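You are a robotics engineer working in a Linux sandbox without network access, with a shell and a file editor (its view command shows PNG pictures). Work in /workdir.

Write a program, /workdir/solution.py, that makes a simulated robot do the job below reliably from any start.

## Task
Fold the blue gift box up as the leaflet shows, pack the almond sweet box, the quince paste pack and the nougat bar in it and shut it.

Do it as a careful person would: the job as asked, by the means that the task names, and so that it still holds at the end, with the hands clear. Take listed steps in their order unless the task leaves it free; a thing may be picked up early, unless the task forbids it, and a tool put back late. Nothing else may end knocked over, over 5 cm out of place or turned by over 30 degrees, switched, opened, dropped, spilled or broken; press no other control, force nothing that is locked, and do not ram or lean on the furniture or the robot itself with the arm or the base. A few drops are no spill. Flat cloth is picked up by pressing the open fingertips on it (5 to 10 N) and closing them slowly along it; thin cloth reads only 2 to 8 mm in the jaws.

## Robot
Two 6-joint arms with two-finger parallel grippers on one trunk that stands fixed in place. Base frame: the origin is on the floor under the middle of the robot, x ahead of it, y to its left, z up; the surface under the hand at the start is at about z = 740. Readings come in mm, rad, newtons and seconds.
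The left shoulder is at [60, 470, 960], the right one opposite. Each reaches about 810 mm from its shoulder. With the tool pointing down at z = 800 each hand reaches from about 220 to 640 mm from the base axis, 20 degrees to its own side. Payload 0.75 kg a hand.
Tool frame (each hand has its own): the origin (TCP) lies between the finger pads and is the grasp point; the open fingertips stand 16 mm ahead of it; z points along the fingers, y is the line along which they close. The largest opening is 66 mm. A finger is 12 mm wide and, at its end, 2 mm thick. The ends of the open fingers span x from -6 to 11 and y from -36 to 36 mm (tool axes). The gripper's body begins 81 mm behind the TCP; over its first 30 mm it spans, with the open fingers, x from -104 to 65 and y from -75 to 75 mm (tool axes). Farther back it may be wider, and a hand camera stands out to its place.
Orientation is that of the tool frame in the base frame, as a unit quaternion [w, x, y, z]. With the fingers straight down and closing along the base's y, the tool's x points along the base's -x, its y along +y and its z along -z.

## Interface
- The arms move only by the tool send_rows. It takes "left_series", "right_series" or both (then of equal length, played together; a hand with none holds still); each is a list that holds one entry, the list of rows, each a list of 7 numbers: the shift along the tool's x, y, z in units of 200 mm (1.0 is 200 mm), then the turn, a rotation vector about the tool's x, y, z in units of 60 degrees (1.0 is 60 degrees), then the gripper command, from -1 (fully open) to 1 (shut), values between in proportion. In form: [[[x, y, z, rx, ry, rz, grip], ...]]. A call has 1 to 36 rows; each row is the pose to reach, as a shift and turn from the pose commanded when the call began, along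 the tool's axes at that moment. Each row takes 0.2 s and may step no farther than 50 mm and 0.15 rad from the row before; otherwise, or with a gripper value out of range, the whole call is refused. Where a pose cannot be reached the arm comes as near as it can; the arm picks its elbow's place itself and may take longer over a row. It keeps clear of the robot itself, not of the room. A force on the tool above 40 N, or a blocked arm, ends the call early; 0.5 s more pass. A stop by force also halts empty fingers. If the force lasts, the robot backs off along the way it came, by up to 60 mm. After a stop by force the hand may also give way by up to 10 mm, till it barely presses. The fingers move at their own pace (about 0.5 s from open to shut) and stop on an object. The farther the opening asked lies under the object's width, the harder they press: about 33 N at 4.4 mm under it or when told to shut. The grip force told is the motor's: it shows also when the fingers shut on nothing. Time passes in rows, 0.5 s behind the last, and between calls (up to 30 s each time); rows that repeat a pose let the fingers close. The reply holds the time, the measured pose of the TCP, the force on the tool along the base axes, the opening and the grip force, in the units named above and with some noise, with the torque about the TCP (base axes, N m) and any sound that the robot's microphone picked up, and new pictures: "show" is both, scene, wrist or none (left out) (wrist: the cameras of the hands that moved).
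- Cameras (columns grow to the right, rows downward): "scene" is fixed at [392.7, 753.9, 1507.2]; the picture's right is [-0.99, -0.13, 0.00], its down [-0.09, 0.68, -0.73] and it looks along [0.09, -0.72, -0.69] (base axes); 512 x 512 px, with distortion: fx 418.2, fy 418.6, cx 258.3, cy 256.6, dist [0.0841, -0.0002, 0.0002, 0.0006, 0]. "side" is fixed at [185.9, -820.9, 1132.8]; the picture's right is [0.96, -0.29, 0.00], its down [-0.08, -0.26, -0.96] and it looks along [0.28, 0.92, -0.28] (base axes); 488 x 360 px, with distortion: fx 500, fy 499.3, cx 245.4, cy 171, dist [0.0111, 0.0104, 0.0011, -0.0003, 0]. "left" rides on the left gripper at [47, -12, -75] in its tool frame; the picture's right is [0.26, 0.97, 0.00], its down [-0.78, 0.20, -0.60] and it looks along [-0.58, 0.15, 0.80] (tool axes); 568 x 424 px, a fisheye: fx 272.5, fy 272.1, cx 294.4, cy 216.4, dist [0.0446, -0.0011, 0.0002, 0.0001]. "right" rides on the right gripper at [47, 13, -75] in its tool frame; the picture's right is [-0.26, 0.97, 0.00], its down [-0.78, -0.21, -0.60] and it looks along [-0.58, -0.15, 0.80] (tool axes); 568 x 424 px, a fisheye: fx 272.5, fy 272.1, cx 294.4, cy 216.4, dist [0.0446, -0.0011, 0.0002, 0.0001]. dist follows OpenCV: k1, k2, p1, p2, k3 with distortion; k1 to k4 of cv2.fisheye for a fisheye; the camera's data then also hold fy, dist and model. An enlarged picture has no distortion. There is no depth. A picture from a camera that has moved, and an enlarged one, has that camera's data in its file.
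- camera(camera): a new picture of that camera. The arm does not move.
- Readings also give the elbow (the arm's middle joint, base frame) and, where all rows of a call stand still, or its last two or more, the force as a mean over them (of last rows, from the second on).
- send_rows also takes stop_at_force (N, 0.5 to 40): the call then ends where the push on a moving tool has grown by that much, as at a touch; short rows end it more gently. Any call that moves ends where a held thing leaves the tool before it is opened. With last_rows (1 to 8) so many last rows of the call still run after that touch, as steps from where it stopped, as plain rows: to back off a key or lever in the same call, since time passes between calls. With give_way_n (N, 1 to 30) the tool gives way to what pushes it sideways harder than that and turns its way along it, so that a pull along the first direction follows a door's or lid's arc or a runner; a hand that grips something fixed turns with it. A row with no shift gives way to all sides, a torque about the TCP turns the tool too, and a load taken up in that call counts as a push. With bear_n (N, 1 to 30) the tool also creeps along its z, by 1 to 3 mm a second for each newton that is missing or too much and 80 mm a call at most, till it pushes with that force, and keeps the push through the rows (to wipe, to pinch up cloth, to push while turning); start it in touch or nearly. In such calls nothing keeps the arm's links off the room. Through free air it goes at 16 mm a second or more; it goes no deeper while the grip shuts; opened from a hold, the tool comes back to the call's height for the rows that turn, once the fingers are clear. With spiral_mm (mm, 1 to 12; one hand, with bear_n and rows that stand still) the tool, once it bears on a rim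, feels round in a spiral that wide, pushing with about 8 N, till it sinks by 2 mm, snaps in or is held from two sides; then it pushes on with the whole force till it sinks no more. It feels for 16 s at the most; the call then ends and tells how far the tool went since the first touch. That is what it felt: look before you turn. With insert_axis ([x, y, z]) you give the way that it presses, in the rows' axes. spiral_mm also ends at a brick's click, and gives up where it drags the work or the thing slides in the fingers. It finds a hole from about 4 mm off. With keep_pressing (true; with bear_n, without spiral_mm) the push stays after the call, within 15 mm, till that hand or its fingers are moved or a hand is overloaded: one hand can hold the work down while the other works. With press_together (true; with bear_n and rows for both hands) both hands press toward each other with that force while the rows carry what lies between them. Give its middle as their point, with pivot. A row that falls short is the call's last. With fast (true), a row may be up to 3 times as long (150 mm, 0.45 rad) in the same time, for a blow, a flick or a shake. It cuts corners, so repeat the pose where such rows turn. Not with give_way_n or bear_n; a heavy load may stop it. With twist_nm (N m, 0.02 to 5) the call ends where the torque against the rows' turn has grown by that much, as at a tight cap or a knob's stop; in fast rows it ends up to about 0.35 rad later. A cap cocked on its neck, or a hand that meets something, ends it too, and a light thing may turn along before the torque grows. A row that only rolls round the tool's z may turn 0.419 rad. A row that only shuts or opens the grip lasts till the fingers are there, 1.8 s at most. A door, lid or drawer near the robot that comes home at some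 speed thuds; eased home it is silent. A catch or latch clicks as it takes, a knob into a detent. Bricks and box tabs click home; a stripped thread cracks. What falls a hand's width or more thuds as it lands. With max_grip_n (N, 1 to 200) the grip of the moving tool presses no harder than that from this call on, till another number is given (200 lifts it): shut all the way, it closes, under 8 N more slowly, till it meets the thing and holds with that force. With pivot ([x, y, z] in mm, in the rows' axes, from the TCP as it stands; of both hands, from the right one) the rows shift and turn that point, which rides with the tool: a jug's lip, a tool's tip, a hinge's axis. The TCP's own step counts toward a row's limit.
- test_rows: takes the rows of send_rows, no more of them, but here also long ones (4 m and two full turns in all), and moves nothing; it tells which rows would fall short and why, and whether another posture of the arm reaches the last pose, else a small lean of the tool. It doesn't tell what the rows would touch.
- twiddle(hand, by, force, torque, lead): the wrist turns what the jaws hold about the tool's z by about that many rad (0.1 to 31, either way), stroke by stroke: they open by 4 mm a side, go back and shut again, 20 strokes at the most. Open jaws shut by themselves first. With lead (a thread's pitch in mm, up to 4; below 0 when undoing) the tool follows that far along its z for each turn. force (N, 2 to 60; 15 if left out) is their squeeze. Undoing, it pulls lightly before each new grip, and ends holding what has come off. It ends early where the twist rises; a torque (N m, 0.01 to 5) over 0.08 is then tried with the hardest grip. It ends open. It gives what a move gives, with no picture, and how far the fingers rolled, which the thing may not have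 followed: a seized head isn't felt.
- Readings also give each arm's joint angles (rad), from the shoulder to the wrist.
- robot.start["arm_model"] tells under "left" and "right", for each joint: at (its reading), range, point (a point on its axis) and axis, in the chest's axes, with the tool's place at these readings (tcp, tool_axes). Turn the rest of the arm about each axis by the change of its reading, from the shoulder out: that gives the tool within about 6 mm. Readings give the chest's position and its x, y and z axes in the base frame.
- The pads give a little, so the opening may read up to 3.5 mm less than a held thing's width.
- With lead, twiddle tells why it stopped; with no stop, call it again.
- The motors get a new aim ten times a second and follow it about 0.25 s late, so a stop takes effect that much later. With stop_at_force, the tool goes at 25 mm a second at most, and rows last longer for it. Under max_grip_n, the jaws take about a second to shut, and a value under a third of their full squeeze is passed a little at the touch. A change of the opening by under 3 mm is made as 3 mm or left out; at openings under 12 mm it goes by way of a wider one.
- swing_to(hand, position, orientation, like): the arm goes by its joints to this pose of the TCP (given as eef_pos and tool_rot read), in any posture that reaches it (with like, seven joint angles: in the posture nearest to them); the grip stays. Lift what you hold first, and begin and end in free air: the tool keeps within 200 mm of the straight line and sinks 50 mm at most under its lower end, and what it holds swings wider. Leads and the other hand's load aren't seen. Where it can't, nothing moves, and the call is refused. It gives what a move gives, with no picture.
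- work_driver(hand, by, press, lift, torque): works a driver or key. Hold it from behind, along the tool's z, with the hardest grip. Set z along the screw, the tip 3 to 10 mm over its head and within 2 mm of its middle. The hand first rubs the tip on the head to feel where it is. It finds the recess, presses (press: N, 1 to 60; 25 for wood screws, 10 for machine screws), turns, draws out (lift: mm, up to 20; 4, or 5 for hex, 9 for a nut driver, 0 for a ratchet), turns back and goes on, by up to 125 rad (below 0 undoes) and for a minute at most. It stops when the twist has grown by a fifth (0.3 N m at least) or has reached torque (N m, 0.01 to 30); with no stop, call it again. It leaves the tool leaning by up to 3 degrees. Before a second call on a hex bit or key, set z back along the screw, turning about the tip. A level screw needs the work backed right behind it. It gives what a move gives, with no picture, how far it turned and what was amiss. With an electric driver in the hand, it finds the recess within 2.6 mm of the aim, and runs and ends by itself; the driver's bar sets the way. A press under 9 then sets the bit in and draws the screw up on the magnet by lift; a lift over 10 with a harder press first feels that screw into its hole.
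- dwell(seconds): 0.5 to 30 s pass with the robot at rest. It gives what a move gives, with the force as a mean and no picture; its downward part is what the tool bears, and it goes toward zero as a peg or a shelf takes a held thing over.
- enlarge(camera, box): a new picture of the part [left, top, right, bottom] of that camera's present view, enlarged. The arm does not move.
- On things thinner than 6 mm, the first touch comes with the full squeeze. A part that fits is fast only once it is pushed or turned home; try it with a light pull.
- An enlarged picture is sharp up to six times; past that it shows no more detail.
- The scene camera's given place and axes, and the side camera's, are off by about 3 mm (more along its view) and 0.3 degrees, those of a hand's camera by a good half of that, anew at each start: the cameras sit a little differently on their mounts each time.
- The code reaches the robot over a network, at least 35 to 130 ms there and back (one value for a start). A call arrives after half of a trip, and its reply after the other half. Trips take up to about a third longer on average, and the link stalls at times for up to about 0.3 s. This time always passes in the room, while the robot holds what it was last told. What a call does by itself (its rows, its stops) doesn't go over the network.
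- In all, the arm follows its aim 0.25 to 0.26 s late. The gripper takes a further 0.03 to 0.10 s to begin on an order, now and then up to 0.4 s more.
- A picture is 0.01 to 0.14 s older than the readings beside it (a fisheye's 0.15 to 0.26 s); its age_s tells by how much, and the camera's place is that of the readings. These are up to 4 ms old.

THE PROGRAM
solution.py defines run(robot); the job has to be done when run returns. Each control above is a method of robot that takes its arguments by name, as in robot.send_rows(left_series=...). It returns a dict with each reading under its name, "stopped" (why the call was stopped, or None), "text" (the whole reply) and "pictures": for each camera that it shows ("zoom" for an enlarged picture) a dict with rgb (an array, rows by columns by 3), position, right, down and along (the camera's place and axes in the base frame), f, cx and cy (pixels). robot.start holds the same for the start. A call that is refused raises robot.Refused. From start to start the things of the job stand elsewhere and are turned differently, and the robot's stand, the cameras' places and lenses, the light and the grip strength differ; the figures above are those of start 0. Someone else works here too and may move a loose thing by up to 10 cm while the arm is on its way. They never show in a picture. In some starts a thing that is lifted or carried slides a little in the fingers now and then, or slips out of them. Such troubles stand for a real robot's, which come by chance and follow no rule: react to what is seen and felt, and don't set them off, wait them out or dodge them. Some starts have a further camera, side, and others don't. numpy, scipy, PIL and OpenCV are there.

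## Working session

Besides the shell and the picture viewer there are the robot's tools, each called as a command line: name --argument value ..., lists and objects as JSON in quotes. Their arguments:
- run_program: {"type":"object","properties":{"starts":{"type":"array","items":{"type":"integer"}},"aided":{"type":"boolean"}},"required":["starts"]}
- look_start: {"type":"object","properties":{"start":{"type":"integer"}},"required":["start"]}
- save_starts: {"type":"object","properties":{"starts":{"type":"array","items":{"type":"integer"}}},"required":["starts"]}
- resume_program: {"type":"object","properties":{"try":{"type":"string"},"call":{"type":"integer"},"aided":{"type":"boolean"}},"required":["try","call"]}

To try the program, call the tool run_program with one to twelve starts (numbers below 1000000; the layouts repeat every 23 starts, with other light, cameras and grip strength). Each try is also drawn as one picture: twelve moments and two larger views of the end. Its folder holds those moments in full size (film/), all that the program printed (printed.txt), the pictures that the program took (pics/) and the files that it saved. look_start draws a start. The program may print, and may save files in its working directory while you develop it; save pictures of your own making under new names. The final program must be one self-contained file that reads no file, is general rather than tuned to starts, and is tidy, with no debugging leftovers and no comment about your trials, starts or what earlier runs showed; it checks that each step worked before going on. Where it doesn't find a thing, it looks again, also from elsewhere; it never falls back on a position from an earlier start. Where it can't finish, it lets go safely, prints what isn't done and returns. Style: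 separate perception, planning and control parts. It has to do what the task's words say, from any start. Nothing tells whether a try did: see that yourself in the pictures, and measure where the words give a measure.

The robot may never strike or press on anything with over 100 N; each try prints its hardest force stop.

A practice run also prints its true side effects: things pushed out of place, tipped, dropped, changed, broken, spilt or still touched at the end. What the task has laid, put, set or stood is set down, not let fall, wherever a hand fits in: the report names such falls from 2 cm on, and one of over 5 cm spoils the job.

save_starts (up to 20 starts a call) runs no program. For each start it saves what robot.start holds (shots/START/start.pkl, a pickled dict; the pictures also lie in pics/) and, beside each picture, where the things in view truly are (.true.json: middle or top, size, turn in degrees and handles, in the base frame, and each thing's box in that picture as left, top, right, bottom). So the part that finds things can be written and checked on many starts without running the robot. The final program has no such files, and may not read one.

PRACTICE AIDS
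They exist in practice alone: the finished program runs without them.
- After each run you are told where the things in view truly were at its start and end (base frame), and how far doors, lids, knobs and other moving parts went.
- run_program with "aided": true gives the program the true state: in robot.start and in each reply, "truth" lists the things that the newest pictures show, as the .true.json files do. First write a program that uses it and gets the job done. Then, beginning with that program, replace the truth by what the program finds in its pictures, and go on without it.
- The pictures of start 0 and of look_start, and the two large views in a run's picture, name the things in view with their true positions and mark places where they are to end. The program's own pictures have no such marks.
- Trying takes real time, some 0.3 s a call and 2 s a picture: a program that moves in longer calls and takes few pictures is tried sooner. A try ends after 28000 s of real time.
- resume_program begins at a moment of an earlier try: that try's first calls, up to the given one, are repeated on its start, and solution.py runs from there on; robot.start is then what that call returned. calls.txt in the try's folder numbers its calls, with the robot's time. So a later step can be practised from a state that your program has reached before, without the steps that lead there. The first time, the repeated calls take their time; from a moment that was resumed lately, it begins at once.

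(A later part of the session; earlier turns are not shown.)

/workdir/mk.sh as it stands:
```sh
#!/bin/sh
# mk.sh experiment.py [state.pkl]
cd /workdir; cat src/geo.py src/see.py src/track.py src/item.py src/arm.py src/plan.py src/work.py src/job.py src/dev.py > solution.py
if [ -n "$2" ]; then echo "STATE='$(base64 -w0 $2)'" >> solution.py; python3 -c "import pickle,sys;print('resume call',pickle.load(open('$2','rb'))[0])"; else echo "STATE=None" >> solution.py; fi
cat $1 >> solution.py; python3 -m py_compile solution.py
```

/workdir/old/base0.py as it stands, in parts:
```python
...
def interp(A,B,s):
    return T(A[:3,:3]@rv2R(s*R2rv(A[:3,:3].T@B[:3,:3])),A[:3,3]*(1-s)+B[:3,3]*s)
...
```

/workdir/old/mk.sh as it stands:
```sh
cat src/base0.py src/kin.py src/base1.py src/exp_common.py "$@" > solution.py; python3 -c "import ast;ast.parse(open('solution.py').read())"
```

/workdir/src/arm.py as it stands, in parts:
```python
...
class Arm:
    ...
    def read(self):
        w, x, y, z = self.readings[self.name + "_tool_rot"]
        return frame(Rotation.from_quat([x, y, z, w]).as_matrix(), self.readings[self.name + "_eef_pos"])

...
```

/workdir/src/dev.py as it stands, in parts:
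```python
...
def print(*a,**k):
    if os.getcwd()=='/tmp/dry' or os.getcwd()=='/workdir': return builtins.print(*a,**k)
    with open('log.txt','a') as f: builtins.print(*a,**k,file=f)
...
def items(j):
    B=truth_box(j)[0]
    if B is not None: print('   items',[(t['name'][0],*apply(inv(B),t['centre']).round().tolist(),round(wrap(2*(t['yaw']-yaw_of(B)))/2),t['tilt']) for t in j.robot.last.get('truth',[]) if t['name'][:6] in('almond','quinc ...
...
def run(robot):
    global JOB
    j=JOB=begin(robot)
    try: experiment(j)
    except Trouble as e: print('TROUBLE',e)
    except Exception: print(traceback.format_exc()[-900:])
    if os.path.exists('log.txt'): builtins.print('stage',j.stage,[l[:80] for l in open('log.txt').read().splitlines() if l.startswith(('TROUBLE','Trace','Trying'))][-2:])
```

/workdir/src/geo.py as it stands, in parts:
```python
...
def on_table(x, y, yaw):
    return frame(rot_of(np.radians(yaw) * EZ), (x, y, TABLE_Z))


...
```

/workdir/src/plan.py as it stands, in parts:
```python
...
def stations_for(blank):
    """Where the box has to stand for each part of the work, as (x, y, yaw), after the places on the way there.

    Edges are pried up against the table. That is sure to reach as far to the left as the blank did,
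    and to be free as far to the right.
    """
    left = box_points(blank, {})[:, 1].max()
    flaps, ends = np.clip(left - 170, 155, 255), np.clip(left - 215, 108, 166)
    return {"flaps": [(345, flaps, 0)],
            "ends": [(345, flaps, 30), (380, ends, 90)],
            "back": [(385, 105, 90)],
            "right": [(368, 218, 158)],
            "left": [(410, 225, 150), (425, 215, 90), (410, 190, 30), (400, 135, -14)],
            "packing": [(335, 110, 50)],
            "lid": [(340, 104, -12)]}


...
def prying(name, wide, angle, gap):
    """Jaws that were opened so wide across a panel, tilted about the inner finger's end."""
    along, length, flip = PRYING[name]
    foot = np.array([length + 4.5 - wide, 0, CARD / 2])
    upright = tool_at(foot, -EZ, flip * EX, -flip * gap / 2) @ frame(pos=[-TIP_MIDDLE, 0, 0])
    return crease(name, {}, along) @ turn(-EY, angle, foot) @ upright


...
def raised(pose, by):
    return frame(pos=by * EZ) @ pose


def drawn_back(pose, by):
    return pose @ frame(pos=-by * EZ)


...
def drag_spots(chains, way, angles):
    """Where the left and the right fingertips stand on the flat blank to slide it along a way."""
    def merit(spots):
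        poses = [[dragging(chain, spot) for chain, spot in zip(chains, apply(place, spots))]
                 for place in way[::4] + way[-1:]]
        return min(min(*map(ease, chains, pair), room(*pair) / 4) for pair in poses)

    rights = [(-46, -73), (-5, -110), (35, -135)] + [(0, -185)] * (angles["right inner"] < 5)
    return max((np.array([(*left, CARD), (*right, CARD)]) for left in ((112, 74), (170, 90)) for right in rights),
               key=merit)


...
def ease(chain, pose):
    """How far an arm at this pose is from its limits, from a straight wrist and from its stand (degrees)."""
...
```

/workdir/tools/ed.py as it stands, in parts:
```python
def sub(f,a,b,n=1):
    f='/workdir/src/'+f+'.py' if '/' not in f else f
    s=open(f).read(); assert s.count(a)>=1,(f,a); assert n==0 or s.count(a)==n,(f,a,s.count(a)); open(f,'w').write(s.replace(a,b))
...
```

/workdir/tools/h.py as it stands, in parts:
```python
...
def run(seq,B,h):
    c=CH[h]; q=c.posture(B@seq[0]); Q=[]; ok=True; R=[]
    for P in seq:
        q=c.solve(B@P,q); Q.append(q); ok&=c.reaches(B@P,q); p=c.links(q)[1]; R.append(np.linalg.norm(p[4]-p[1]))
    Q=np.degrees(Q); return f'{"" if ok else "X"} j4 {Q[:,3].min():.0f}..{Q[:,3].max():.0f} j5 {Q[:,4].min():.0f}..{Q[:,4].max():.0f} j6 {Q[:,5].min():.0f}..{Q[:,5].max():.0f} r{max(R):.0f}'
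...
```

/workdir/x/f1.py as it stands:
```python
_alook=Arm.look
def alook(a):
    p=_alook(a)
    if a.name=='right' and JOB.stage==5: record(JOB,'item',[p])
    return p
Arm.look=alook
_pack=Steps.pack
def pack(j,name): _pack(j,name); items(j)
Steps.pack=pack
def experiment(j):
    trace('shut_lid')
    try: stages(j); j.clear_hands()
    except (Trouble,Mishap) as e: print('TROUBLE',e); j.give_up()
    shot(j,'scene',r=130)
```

```bash
cd /workdir; cat src/item.py; cat dry.sh; cat tools/ed.py; ls tools x
```

```text
# ---------------------------------------------------------------- perception: the sweets
# Each has a label on top: two rows of lettering, as (half length, lower edge, upper edge), inside a dark
# line. tint is log(red / green), log(green / blue) of the label's paper.
Item = namedtuple("Item", "size rows tint")
ITEMS = {"almond sweet box": Item((80, 45, 18), ((31, 2, 10), (26, -13, -7)), (0.05, 0.48)),
         "quince paste pack": Item((70, 40, 18), ((27, 0, 11), (22, -11, -7)), (0.29, 0.65)),
         "nougat bar": Item((95, 30, 20), ((36, -2, 10), (31, -9, -4)), (0.02, 0.0))}
LINE = np.array([0.925, 0.834])  # the shares of an item's length and width that the line encloses


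def item_corners(name, margin=0):
    """In the item's frame, which has its origin under the item's middle and x along it."""
    length, width, height = ITEMS[name].size
    return cuboid(np.array([-length / 2, -width / 2, 0]) - margin, np.array([length / 2, width / 2, height]) + margin)


def label_maps(picture, plane, half):
    """What a picture shows on a plane, in millimetres so far round its origin: the strength of fine
    dark strokes, and the tint of what lies between them."""
    ticks = np.arange(-half, half + 1.0)
    px = picture.project(apply(plane, np.stack([*np.meshgrid(ticks, ticks), np.zeros(2 * ticks.shape)], -1)))
    rgb = picture.sample(cv2.GaussianBlur(picture.rgb.astype(np.float32), (3, 3), 0.5), px) + 12
    paper = cv2.morphologyEx(rgb, cv2.MORPH_CLOSE, np.ones((5, 5)))
    clear = picture.holds(px) & (picture.sample(finger_mask(picture, 5), px) < 0.5)
    return (1 - rgb[..., 1] / paper[..., 1]) * clear, np.log(paper[..., :2] / paper[..., 1:])


def label_pattern(name):
    """How dark the label is, millimetre by millimetre."""
    (length, width, _), rows, _ = ITEMS[name]
    x, y = np.abs(np.arange(-(length // 2), length // 2 + 1)), np.arange(-(width // 2), width // 2 + 1)[:, None]
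    outside = np.maximum(x - LINE[0] * length / 2, np.abs(y) - LINE[1] * width / 2)
    pattern = np.clip(1 - np.abs(outside), 0, 1)
    for half, low, high in rows:
        pattern += 0.4 * (x <= half) * (y > low) * (y <= high)
    return cv2.GaussianBlur(pattern.astype(np.float32), (0, 0), 1.2)


def spot_item(picture, name, place, reach, yaws=range(0, 360, 4)):
    """Searches round a place, in the plane of its label, for an item. Returns a score (0 to 1) and its place."""
    (length, _, height), _, tint = ITEMS[name]
    half, pattern, best = int(reach + 0.6 * length), label_pattern(name), (0, place)
    ink, tints = label_maps(picture, place @ frame(pos=height * EZ), half)
    alike = np.exp(-np.square((cv2.blur(tints, (15, 15)) - tint) / (0.2, 0.4)).sum(-1) / 2)
    maps = np.dstack([cv2.GaussianBlur(ink, (0, 0), 1.2), 0.4 + 0.6 * alike]).astype(np.float32)
    size, (y, x) = pattern.shape[::-1], np.array(pattern.shape) // 2
    for yaw in yaws:
        ink, alike = cv2.split(cv2.warpAffine(maps, cv2.getRotationMatrix2D((half, half), yaw, 1), maps.shape[:2]))
        spread = np.sqrt(np.abs(cv2.blur(ink ** 2, size) - cv2.blur(ink, size) ** 2) + 0.015 ** 2)
        match = cv2.matchTemplate(ink, (pattern - pattern.mean()) / pattern.std() / pattern.size, cv2.TM_CCORR)
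        _, score, _, at = cv2.minMaxLoc(match * (alike / spread)[y:-y, x:-x])
        if score > best[0]:
            best = (score, place @ turn(EZ, yaw) @ frame(pos=[at[0] + x - half, at[1] + y - half, 0]))
    return best


def fit_item(picture, name, guess, tilting=1.0):
    """An item's pose from its label's line, and the share of that line which fits. It may tilt by
    about so many degrees from the guess."""
    length, width, height = ITEMS[name].size
    x, y = LINE * (length, width) / 2
    points, normals = map(np.array, zip(*edge_points(np.array([(x, y), (-x, y), (-x, -y), (x, -y)]), 2.5)))
    straight = (np.abs(points) < (x - 2, y - 2)).any(1)
    points, normals = (np.c_[a[straight], np.zeros(straight.sum())] for a in (points, normals))
    green, hidden = picture.rgb[..., 1].astype(np.float32) + 12, finger_mask(picture, 1)
    label, spread = guess @ frame(pos=height * EZ), np.array([10, 10, 5, 1.75 * tilting, 1.75 * tilting, 15])
    state, t, eye = np.zeros(6), np.arange(-9, 9.01, 0.25), picture.pose[:3, 3]
    for reach in (5, 4, 3, 2, 1.5):
        lines = apply(label @ twist(state), points[:, None] + t[:, None] * normals[:, None])
        px = picture.project(lines)
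        value = cv2.GaussianBlur(picture.sample(green, px), (5, 1), 1)
        ink = 1 - value / cv2.morphologyEx(value, cv2.MORPH_CLOSE, np.ones((1, 15)))
        peaks = (ink > 0.1) & (ink >= cv2.dilate(ink, np.ones((1, 7)))) & (np.abs(t) <= reach)
        merit = np.where(peaks, np.minimum(ink, 0.3) - 0.03 * np.abs(t - 1), -1)
        i, k = np.arange(len(points)), np.argmax(merit, axis=1)
        showing = picture.holds(px[i, k]) & (picture.sample(hidden, px)[i, k] < 0.5)
        found = peaks[i, k] & showing

        def misfit(s):
            back = inv(label @ twist(s))
            start, ways = apply(back, eye), (lines[i, k][found] - eye) @ back[:3, :3].T
            return ((start - ways * start[2] / ways[:, 2:] - points[found]) * normals[found]).sum(1)

        for _ in range(4):
            r = misfit(state)
            jac = np.stack([(misfit(state + 0.01 * e) - r) / 0.01 for e in np.eye(6)], 1)
            w = 1 / (1 + (r / (reach / 4)) ** 2)
            state = state - np.linalg.solve(jac.T @ (jac * w[:, None]) + np.diag(spread ** -2.0),
                                            jac.T @ (w * r) + state / spread ** 2)
    fitting = (np.abs(misfit(state)) < 0.7).sum()
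    return label @ twist(state) @ frame(pos=-height * EZ), fitting / max(showing.sum(), 0.7 * len(points))


def locate_item(picture, name, guesses, reach, yaws=range(0, 360, 4), tilting=1.0):
    """An item's pose from a near view, or None if it is not within reach of any of the guesses."""
    score, place = max((spot_item(picture, name, guess, reach, yaws) for guess in guesses), key=lambda found: found[0])
    if place[:3, 0] @ guesses[0][:3, 0] < 0:
        place = place @ turn(EZ, 180)
    pose, share = fit_item(picture, name, place, tilting)
    note("   item", name[0], "%.2f %.2f" % (score, share))
    return pose if score > 0.42 and share > 0.6 else None


def spot_lump(picture, box, known):
    """The area (mm^2) and the place of what lies in the box, apart from the known bodies."""
    u, v = np.meshgrid(np.arange(-50, 51.0), np.arange(-74, 75.0))
    px = picture.project(apply(box, np.stack([u, v, np.full_like(u, 18)], -1)))
    covered = finger_mask(picture)
    for corners in known:
        fill_hull(covered, picture, corners)
    rgb = picture.sample(cv2.GaussianBlur(picture.rgb, (5, 5), 1), px)
    lump = (blue_share(rgb) < 0.5) & (rgb[..., 0] > 35) & (picture.sample(covered, px) < 0.5) & picture.holds(px)
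    lump = cv2.morphologyEx(lump.astype(np.uint8), cv2.MORPH_OPEN, np.ones((13, 13), np.uint8)) > 0
    return lump.sum(), frame(pos=[u[lump].mean(), v[lump].mean(), CARD] if lump.any() else None)
python3 tools/dry.py "$@" 2>&1 | tr ';' '\n' | grep -v '^ *[a-z_]*:[0-9]*$' | grep -v '^ *$' | cut -c1-200
def sub(f,a,b,n=1):
    f='/workdir/src/'+f+'.py' if '/' not in f else f
    s=open(f).read(); assert s.count(a)>=1,(f,a); assert n==0 or s.count(a)==n,(f,a,s.count(a)); open(f,'w').write(s.replace(a,b))
def cut(f,a,b,new):
    f='/workdir/src/'+f+'.py' if '/' not in f else f
    s=open(f).read(); i=s.index(a); k=s.index(b,i) if b else len(s); open(f,'w').write(s[:i]+new+s[k:])
tools:
bias.py
blue.py
calib0.py
calib1.py
cam.py
dry.py
ed.py
h.py
it0.py
it1.py
lay2.py
layouts.py
lib.py
mont.py
replay_cal.py
rl.py
rl_all.py
s7.py
srch.py
st.py
tab.py

x:
e1.py
e10.py
e11.py
e12.py
e13.py
e14.py
e15.py
e16.py
e17.py
e18.py
e19.py
e2.py
e20.py
e21.py
e22.py
e23.py
e24.py
e25.py
e26.py
e27.py
e28.py
e29.py
e3.py
e30.py
e31.py
e32.py
e33.py
e34.py
e4.py
e5.py
e6.py
e7.py
e8.py
e9.py
f1.py
g1.py
g2.py
g3.py
lib1.py
```

```bash
cd /workdir; cat tools/dry.py; cat runs/072_start9/trace.txt | tail -30; cat tools/h.py
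```

```text
"""kinematic dry run of solution.py (dev only): reach, limits, table/platform/hand clearance"""
import pickle,sys,os,base64,inspect
exec(open('/workdir/tools/srch.py').read())
from scipy.spatial import cKDTree
ns={'__name__':'sol'}; exec(compile(open('/workdir/solution.py').read(),'solution.py','exec'),ns)
class Mock:
    class Refused(Exception): pass
    def __init__(s):
        s.start=dict(ST); s.t=0; s.n=0
        if ns.get('STATE'):
            _,st,arms,start,rd=pickle.loads(base64.b64decode(ns['STATE'])); s.start.update(rd); s.start.update({k:v for k,v in start.items() if k!='pictures'}); s.off={h:arms[h]['offset'] for h in HANDS}
        else: s.off={h:np.zeros(6) for h in HANDS}
        s.ch={h:Chain(s.start['arm_model'][h],np.array(s.start['chest position'])) for h in HANDS}
        s.q={h:np.array(s.start[h+'_joint angles'])[[0,1,3,4,5,6]] for h in HANDS}; s.cmd={h:s.ch[h].pose(s.q[h]) for h in HANDS}; s.gap={h:66 for h in HANDS}
        s.start.pop('truth',None); s.key=None; s.board=float(os.environ.get('BOARD',10))
    def out(s):
        o={'time_s':s.t,'stopped':None,'text':'','pictures':ST['pictures']}
        for h in HANDS:
            P=s.ch[h].pose(s.q[h]); o[h+'_eef_pos']=P[:3,3]; o[h+'_tool_rot']=np.roll(Rotation.from_matrix(P[:3,:3]).as_quat(),1)
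            o[h+'_joint angles']=np.insert(s.q[h],2,0); o[h+'_finger_gap']=s.gap[h]; o[h+'_wrist_force']=[0,0,0]; o[h+'_grasp_force']=0
        return o
    def body(s,h):
        P,pts,_=s.ch[h].links(s.q[h]+s.off[h]); G={k:apply(P,v[::3]) for k,v in parts(s.gap[h],h).items()}
        G['fore']=np.array([pts[2]*a+pts[4]*(1-a) for a in np.linspace(0,1,15)]); return G
    def send_rows(s,**kw):
        s.n+=1; bad={}
        def flag(k,v):
            bad[k]=min(bad.get(k,1e9),v)
        for h in HANDS:
            if h+'_series' not in kw: continue
            rows=kw[h+'_series'][0]; assert len(rows)<=36; base=s.cmd[h]; o=s.body('left' if h=='right' else 'right'); tr={k:cKDTree(v) for k,v in o.items()}
            for r in rows:
                P=base@frame(rot_of(np.array(r[3:6])*np.pi/3),np.array(r[:3])*200); q=s.ch[h].solve(P,s.q[h]); s.gap[h]=max(2,(1-r[6])*33)
                if not s.ch[h].reaches(P,q): flag(h+' UNREACH q%s'%np.degrees(q).round(-1).astype(int),0)
                if np.abs(q-s.q[h]).max()>.45: flag(h+' jump J5=%d'%np.degrees(q[4]).round(-1),-np.degrees(np.abs(q-s.q[h]).max()))
                s.q[h]=q; s.cmd[h]=P; s.t+=.2
                for k,X in s.body(h).items():
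                    rr=32 if k=='fore' else 0
                    if k[:2] not in('f+','f-') and X[:,2].min()-rr<752: flag(f'{h} {k}/table',X[:,2].min()-rr-740)
                    d=np.hypot(np.maximum(X[:,0]-PLAT[0],0),np.maximum(X[:,2]-PLAT[1],0)).min()-rr
                    if d<25: flag(f'{h} {k}/plat',d)
                    j=ns['JOB']
                    if k[:2] not in('f+','f-'):
                        key=str(j.angles)
                        if s.key!=key: s.key,s.tree=key,cloud([j.angles]) if any(abs(a)>3 for a in j.angles.values()) else None
                        if s.tree is not None:
                            d,i=s.tree.query(apply(inv(j.box),X)); i=i[d.argmin()]; d=d.min()-rr
                            if d<10: flag(f'{h} {k}/{CLOUDN[i]}',d)
                    d=np.hypot(np.maximum(X[:,1]-s.board,0),np.maximum(X[:,2]-772,0)).min()
                    if d<8: flag(f'{h} {k}/board',d)
                    for k2,t in tr.items():
                        d=t.query(X)[0].min()-rr-(32 if k2=='fore' else 0)
                        if d<25: flag(f'{h} {k}/other {k2}',d)
        s.t+=.5
        if bad: print('   DRY',[f.function+':%d'%(f.lineno-f.frame.f_code.co_firstlineno) for f in inspect.stack(0) if f.function not in('send_rows','send','move','g','run','<module>','shift','travel','call','approach','fly')][:2],' | '.join(f'{k} {v:.0f}' for k,v in list(bad.items())[:5]))
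        return s.out()
    def __getattr__(s,k): return lambda **kw: s.out()
os.makedirs('/tmp/dry',exist_ok=True); os.chdir('/tmp/dry')
ns['STIFFNESS']=ns['STIFFNESS']*(1 if '-k' in sys.argv else 1e6)
ns['sync']=lambda j,**k:None
def _look(j):
    if j.holder is j.left: j.let_go()
    for g in list(ns['box_views'](j.left.chain,j.right.goal,j.box,j.angles))[:int(os.environ.get('VIEWS',2))]: j.fly(j.left,g,gap=66)
    j.seen=dict(j.angles)
ns['Hands'].look=_look; ns['Hands'].glance=lambda *a,**k:None; ns['record']=lambda *a,**k:None
def _survey(j):
    j.box=on_table(*eval(os.environ.get('AT','377,130,0'))); j.stations=ns['stations_for'](j.box)
    if 'OFF' in os.environ:
        for k,v in j.stations.items(): v[-1]=tuple(np.array(v[-1])+eval(os.environ['OFF']))
    return True
ns['Steps'].survey=_survey
_pr=ns['Steps'].press_rim
def _press(j,s): _pr(j,s); j.link.clicks+=1
ns['Steps'].is_packed=lambda j,n:n in j.contents
ns['Steps'].press_rim=_press
_take=ns['Arm'].jaws
ns['Steps'].holds=lambda j,n:True
def _spot(p,name,place,*a,**k):
    j=ns['JOB']; return 0.9,ns['true_item'](j,name)[0]
ns['spot_item']=_spot
ns['locate_item']=lambda p,name,g,*a,**k:g[0]
if '-v' not in sys.argv: ns['say']=lambda j,arm,tag='',*a,**k:print(tag,end='; ')
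if 'UPTO' in os.environ: ns['experiment']=lambda j:ns['stages'](j,int(os.environ['UPTO']))
LOG=[]
if 'LOG' in os.environ:
    _mv=ns['Arm'].move
    def mv(self,goals,*a,**k):
        G=[goals] if isinstance(goals,np.ndarray) else list(goals); fs=[f.function for f in inspect.stack(0)][1:]; j=ns['JOB']
        if not {'_look','park','find','drag'}&set(fs):
            if 'fly' in fs: G=G[-1:]
            B=j.box
            if 'slide' in fs[:1]: G=G[-1:]; B=ns['levelled'](G[0]@inv(inspect.stack(0)[1].frame.f_locals['hold']))
            name=[f for f in fs if f not in('move','fly','approach','through','settle','lift_off','take','release','lead_box','make_room','let_go')][0]
            st=min(ns['STATIONS'],key=lambda n:apart(B,on_table(*ns['STATIONS'][n][-1])))
            for g in G[::2]+G[-1:]:
                if np.linalg.norm((inv(B)@g)[:2,3])<(150 if name=='pack' else 900): LOG.append((st,self.name,name,inv(B)@g))
        return _mv(self,goals,*a,**k)
    ns['Arm'].move=mv
if 'FORCE' in os.environ:
    K=np.array([80,180,180,60,80,30])*1e3; _lead=ns['Arm'].lead
    def lead(self,poses,pushes):
        out,lag=_lead(self,poses,pushes); q=self.q; F=[]
        for P,C,push in zip(poses,out,pushes):
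            q=self.chain.solve(P,q); qc=self.chain.solve(C,q); _,pts,ax=self.chain.links(q)
            F.append(np.linalg.solve(np.hstack([np.cross(ax,P[:3,3]-pts),ax]),K*(qc-q))[:3]+push)
        n=np.linalg.norm(F,axis=1); i=n.argmax()
        if n[i]>float(os.environ['FORCE']): print('FORCE',[f.function+':%d'%(f.lineno-f.frame.f_code.co_firstlineno) for f in inspect.stack(0) if f.function not in('lead','move','through')][:2],self.name,'row',i,'of',len(n),F[i].round(),round(n[i]),'push',np.round(pushes[i]))
        return out,lag
    ns['Arm'].lead=lead
import atexit; atexit.register(lambda: LOG and pickle.dump(LOG,open('/tmp/log.pkl','wb')))
m=Mock(); ns['run'](m); print('\ntime',m.t)
#55 drag:7 l [172  84   9] e [ 0 -2  0] F [0 0 1] g0/25.8 dB [0 0 0]  
#56 drag:8 l [171  87   4] e [-1  0  1] F [ 0 -1 13] g0/26.0 dB [0 0 0]  
#57 drag:8 l [171  87   4] e [-1  0  1] F [-3  3 15] g0/25.4 dB [0 0 0]  
#59 drag:7 r [   6 -183   12] e [1 1 3] F [0 0 2] g0/25.1 dB [0 0 0]  
#60 drag:8 r [   5 -183    7] e [0 0 4] F [-6 -3 18] g0/25.2 dB [0 0 0]  
#61 drag:8 r [   5 -183    7] e [0 0 4] F [-9 -4 16] g0/26.0 dB [0 0 0]  
#74 pry:8 l [  0 190  10] e [ 0 -1  1] F [ 2 -1  3] g66/0.1 dB [1 0 0]  
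#76 pry:11 l [  1 191   2] e [ 1 -1  0] F [-3  1 13] g66/0.0 dB [ 2 -1  0]  
#77 pry:11 l [  1 191   2] e [ 1 -1  0] F [-2  1 23] g66/0.0 dB [ 2 -1  0]  
#78 pry:12 l [  1 189   2] e [1 0 0] F [-1  3 25] g60/5.4 dB [2 0 0]  
#79 pry:15 l [  2 188  11] e [2 0 0] F [-4  3 26] g60/8.4 dB [2 0 0]  LI=17
#80 pry:15 l [  2 176  27] e [2 0 0] F [-5  6 31] g59/9.1 dB [2 0 0]  LI=56
#81 pry:15 l [  2 188  15] e [1 1 1] F [ 1  0 18] g58/5.8 dB [2 0 0]  LI=26 LR=-2
#82 pry:16 l [  1 190  16] e [1 1 1] F [ 2 -3  3] g65/0.2 dB [2 0 0]  LI=22
#83 pry:17 l [  1 155 109] e [ 1  0 -2] F [ 0  0 -3] g66/0.0 dB [2 0 0]  
#91 withdraw:8 l [ 10 132 219] e [-2  1  0] F [ 1  0 -4] g66/0.0 dB [ 2 -1  0]  
#92 withdraw:8 l [ 14 157 276] e [1 1 0] F [ 0 -1 -4] g66/0.0 dB [ 2 -1  0]  
exec(open('/workdir/tools/srch.py').read())
import json,glob
PLAT=(170,890)
base={'front':90,'back':89,**{f'{s} {n}':90 for s in HANDS for n in('outer','rim','inner','front ear','back ear')}}
def run(seq,B,h):
    c=CH[h]; q=c.posture(B@seq[0]); Q=[]; ok=True; R=[]
    for P in seq:
        q=c.solve(B@P,q); Q.append(q); ok&=c.reaches(B@P,q); p=c.links(q)[1]; R.append(np.linalg.norm(p[4]-p[1]))
    Q=np.degrees(Q); return f'{"" if ok else "X"} j4 {Q[:,3].min():.0f}..{Q[:,3].max():.0f} j5 {Q[:,4].min():.0f}..{Q[:,4].max():.0f} j6 {Q[:,5].min():.0f}..{Q[:,5].max():.0f} r{max(R):.0f}'
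def things(n):
    T={}
    for f in glob.glob(f'/workdir/shots/{n}/**/*.true.json',recursive=True):
        d=json.load(open(f))
        for t in (d if isinstance(d,list) else d['things']): T[t['name']]=t
    return T
```

```bash
cd /workdir; cat > /tmp/t1.py <<'E'
exec(open('/workdir/tools/h.py').read())
import itertools
c=CH['left']
print(np.degrees(c.range).round())
for name,yaw in (('right inner',0),('left inner',0)):
  for x,y,yaw in [(345,140,0),(345,147,2),(349,148,2),(345,155,0),(345,165,0),(345,180,0),(345,255,0),(330,150,0),(330,150,-10),(330,150,10),(345,150,-15),(345,150,15),(360,150,0),(315,150,0)]:
    B=on_table(x,y,yaw); wide=66
    seq=[raised(prying(name,wide,-2.3,wide),60)]+[prying(name,wide,a,60) for a in(-2.3,15,30,53,22)]+[drawn_back(raised(prying(name,wide,22,66),12),90)]
    print(name,x,y,yaw,run(seq,B,'left'),[round(ease(c,B@P)) for P in seq])
E
python3 /tmp/t1.py
```

```text
[[-175.  175.]
 [-104.   70.]
 [   2.  178.]
 [-175.  175.]
 [-105.  126.]
 [-175.  175.]]
right inner 345 140 0 X j4 -1..100 j5 32..97 j6 -40..61 r606 [-90, -90, 17, 18, 18, 21, 35]
right inner 345 147 2 X j4 -1..103 j5 31..92 j6 -42..63 r603 [-90, -90, 18, 17, 17, 21, 35]
right inner 349 148 2 X j4 -1..102 j5 32..93 j6 -41..62 r604 [-90, -90, 17, 18, 18, 21, 35]
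right inner 345 155 0  j4 -1..102 j5 31..86 j6 -43..61 r593 [9, 5, 20, 17, 19, 23, 34]
right inner 345 165 0  j4 -1..103 j5 30..82 j6 -44..60 r584 [12, 8, 21, 16, 20, 24, 33]
right inner 345 180 0  j4 -1..104 j5 29..78 j6 -47..60 r571 [16, 12, 23, 15, 21, 23, 32]
right inner 345 255 0  j4 -2..104 j5 27..65 j6 -57..56 r508 [30, 24, 23, 13, 27, 17, 28]
right inner 330 150 0  j4 -1..105 j5 30..84 j6 -45..62 r590 [10, 6, 20, 16, 18, 24, 33]
right inner 330 150 -10  j4 -1..96 j5 33..78 j6 -43..56 r573 [16, 11, 23, 19, 24, 25, 34]
right inner 330 150 10 X j4 -1..117 j5 27..93 j6 -49..69 r604 [-90, -90, 18, 13, 13, 22, 32]
right inner 345 150 -15  j4 -2..89 j5 36..77 j6 -40..51 r568 [17, 12, 23, 22, 26, 25, 37]
right inner 345 150 15 X j4 -1..119 j5 97..875 j6 71..420 r606 [-90, -90, 16, 14, 10, 20, 33]
right inner 360 150 0 X j4 -1..98 j5 33..94 j6 -39..60 r605 [-90, -90, 17, 19, 19, 21, 35]
right inner 315 150 0  j4 -1..109 j5 28..82 j6 -48..64 r583 [12, 8, 22, 14, 18, 23, 31]
left inner 345 140 0  j4 -32..4 j5 29..84 j6 21..66 r439 [27, 15, 30, 39, 26, 38, 52]
left inner 345 147 2  j4 -31..4 j5 28..83 j6 22..67 r434 [26, 14, 30, 40, 27, 37, 50]
left inner 349 148 2  j4 -31..4 j5 29..83 j6 22..67 r436 [26, 15, 30, 39, 26, 37, 52]
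left inner 345 155 0  j4 -33..4 j5 29..82 j6 18..66 r428 [26, 15, 29, 40, 27, 36, 52]
left inner 345 165 0  j4 -34..5 j5 28..81 j6 17..66 r421 [26, 14, 28, 41, 28, 35, 52]
left inner 345 180 0  j4 -35..5 j5 28..79 j6 14..67 r410 [26, 14, 27, 42, 29, 34, 52]
left inner 345 255 0  j4 -43..5 j5 27..70 j6 -1..68 r362 [25, 13, 21, 35, 34, 27, 46]
left inner 330 150 0  j4 -32..5 j5 27..82 j6 20..68 r422 [25, 13, 28, 41, 28, 36, 44]
left inner 330 150 -10  j4 -39..4 j5 32..78 j6 9..63 r423 [28, 18, 28, 40, 28, 35, 52]
left inner 330 150 10  j4 -24..5 j5 23..84 j6 33..73 r421 [23, 9, 28, 33, 28, 32, 34]
left inner 345 150 -15  j4 -44..4 j5 36..77 j6 3..59 r433 [31, 22, 30, 38, 27, 35, 51]
left inner 345 150 15  j4 -21..4 j5 23..86 j6 40..74 r431 [22, 9, 29, 35, 27, 33, 37]
left inner 360 150 0  j4 -34..4 j5 31..83 j6 18..64 r442 [27, 17, 31, 38, 26, 38, 52]
left inner 315 150 0  j4 -31..5 j5 26..81 j6 21..69 r412 [24, 12, 27, 37, 29, 35, 37]
```

```bash
cd /workdir; python3 - <<'E'
exec(open('/workdir/tools/ed.py').read())
sub('plan','''    rights = [(-46, -73), (-5, -110), (35, -135)] + [(0, -185)] * (angles["right inner"] < 5)
''','''    rights = [(-46, -73), (-5, -110), (35, -135)] + ([(0, -185)] if angles["right inner"] < 5 else [])
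''')
sub('plan','''    return {"flaps": [(345, flaps, 0)],''','''    return {"flaps": [(340, flaps, np.interp(flaps, [155, 205], [-15, 0]))],''')
sub('/workdir/tools/dry.py','''    j.seen=dict(j.angles)
''','''    j.angles={k:np.float64(v) for k,v in j.angles.items()}; j.seen=dict(j.angles)
''')
sub('dev','''print(traceback.format_exc()[-900:])''','''print('TROUBLE exception',traceback.format_exc()[-70:].replace('\\n',' ')); print(traceback.format_exc()[-900:])''')
E
sh mk.sh x/f1.py; (AT="328,51,24" UPTO=2 BOARD=-200 sh dry.sh > /tmp/d1.txt &  AT="328,51,24" OFF="8,-10,5" UPTO=2 BOARD=-200 sh dry.sh > /tmp/d2.txt & AT="340,115,10" UPTO=2 BOARD=-120 sh dry.sh > /tmp/d3.txt &  BOARD=-60 sh dry.sh > /tmp/d4.txt; wait); tail -n 40 /tmp/d[1234].txt
```

```text
==> /tmp/d1.txt <==
== 0 t=5
   DRY ['pry:15', '<lambda>:0'] left rail/table -4
   DRY ['pry:15', '<lambda>:0'] left rail/table 8
   DRY ['pry:15', '<lambda>:0'] left rail/table -7
   DRY ['pry:15', '<lambda>:0'] left rail/table 12
   DRY ['move_together:12', 'drag:13'] left rail/other hous 23 | left hous/other hous 14 | left wrist/other hous 15 | right hous/other hous 1 | right hous/other wrist 16
   DRY ['pry:15', '<lambda>:0'] left rail/table -6
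   DRY ['pry:15', '<lambda>:0'] left rail/table 11
   DRY ['pry:15', '<lambda>:0'] left rail/table -3
   DRY ['pry:15', '<lambda>:0'] left rail/table 9
== 1 t=192
time 192.39999999999822

==> /tmp/d2.txt <==
== 0 t=5
   DRY ['pry:15', '<lambda>:0'] left rail/table -4
   DRY ['pry:15', '<lambda>:0'] left rail/table 9
   DRY ['pry:15', '<lambda>:0'] left rail/table -7
   DRY ['move_together:12', 'drag:13'] left hous/other hous 22 | right hous/other hous 12
   DRY ['pry:15', '<lambda>:0'] left rail/table -6
   DRY ['pry:15', '<lambda>:0'] left rail/table 11
   DRY ['pry:15', '<lambda>:0'] left rail/table -3
   DRY ['pry:15', '<lambda>:0'] left rail/table 10
== 1 t=192
time 191.99999999999824

==> /tmp/d3.txt <==
== 0 t=4
   DRY ['pry:15', '<lambda>:0'] left rail/table -4
   DRY ['pry:15', '<lambda>:0'] left rail/table 8
   DRY ['pry:15', '<lambda>:0'] left rail/table -7
   DRY ['pry:15', '<lambda>:0'] left rail/table 11
   DRY ['move_together:12', 'drag:13'] left rail/other hous 25 | left hous/other hous 16 | left wrist/other hous 21 | right hous/other hous 2 | right hous/other wrist 21
   DRY ['pry:15', '<lambda>:0'] left rail/table -6
   DRY ['pry:15', '<lambda>:0'] left rail/table 10
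   DRY ['pry:15', '<lambda>:0'] left rail/table -3
   DRY ['pry:15', '<lambda>:0'] left rail/table 9
== 1 t=164
time 163.6999999999995

==> /tmp/d4.txt <==
   down [-11.2 -83.2  12.1] [0 0 0] 2 0
== 3 t=482
   DRY ['fold_ear:8', '<lambda>:0'] left cam/LI 4 | left hous/LW 1
   DRY ['fold_ear:11', '<lambda>:0'] left rail/LW 8
   DRY ['fold_ear:14', '<lambda>:0'] left rail/LW 6
   DRY ['crease_rim:16', 'next_step:9'] left hous/other rail 21
   DRY ['straddle:2', 'roll_flap:5'] left rail/other cam 14 | left rail/other f+ 17 | left rail/other f- 23
   DRY ['straddle:2', 'roll_flap:7'] left rail/other cam 19 | left rail/other f+ 15 | left rail/other f- 21
   DRY ['straddle:2', 'draw_tabs_in:4'] left rail/other f+ 17 | left rail/other f- 23
   pinch 2
   DRY ['draw_tabs_in:10', 'roll_flap:8'] left rail/other f+ 21
   down [11.3 81.5  9.9] [0 0 0] 2 0
   DRY ['pinch_wall:3', 'next_step:9'] left rail/other cam 21
   DRY ['straddle:2', 'pinch_wall:4'] left rail/other f+ 15 | left rail/other f- 24
   DRY ['straddle:2', 'draw_tabs_in:4'] left rail/other f+ 18 | left rail/other f- 22
   pinch 2
   DRY ['draw_tabs_in:10', 'pinch_wall:5'] left rail/other f+ 21
   down [11.5 81.4 10. ] [0 0 0] 2 0
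== 4 t=700
   DRY ['slide:4', 'bring:9'] right hous/RW 8
   far a 0.90
   DRY ['pick:4', 'pack:2'] right f+/board 6 | right f-/board 5
   DRY ['pick:13', 'pack:2'] right f+/board 0 | right f-/board 0
   DRY ['jaws:2', 'pick:15'] right f+/board 0 | right f-/board 0
   far q 0.90
   DRY ['pick:13', 'pack:2'] right f+/board 0 | right f-/board 0
   DRY ['settle:3', 'pick:14'] right f+/board 0 | right f-/board 0
   DRY ['settle:3', 'pick:14'] right f+/board 0 | right f-/board 0
   DRY ['jaws:2', 'pick:15'] right f+/board 0 | right f-/board 0
   DRY ['put_in:9', 'pack:4'] right rail/front 7
   DRY ['settle:3', 'put_in:10'] right rail/front 6
   far n 0.90
   DRY ['pick:13', 'pack:2'] right f+/board 0 | right f-/board 0
   DRY ['jaws:2', 'pick:15'] right f+/board 0 | right f-/board 0
== 5 t=844
   DRY ['start_wing:6', 'wing:4'] left cam/other cam 18
== 6 t=1018
   DRY ['lead_lid:3', 'lead_tuck_in:14'] left rail/plat 23
== 7 t=1060
time 1063.3000000000814
```

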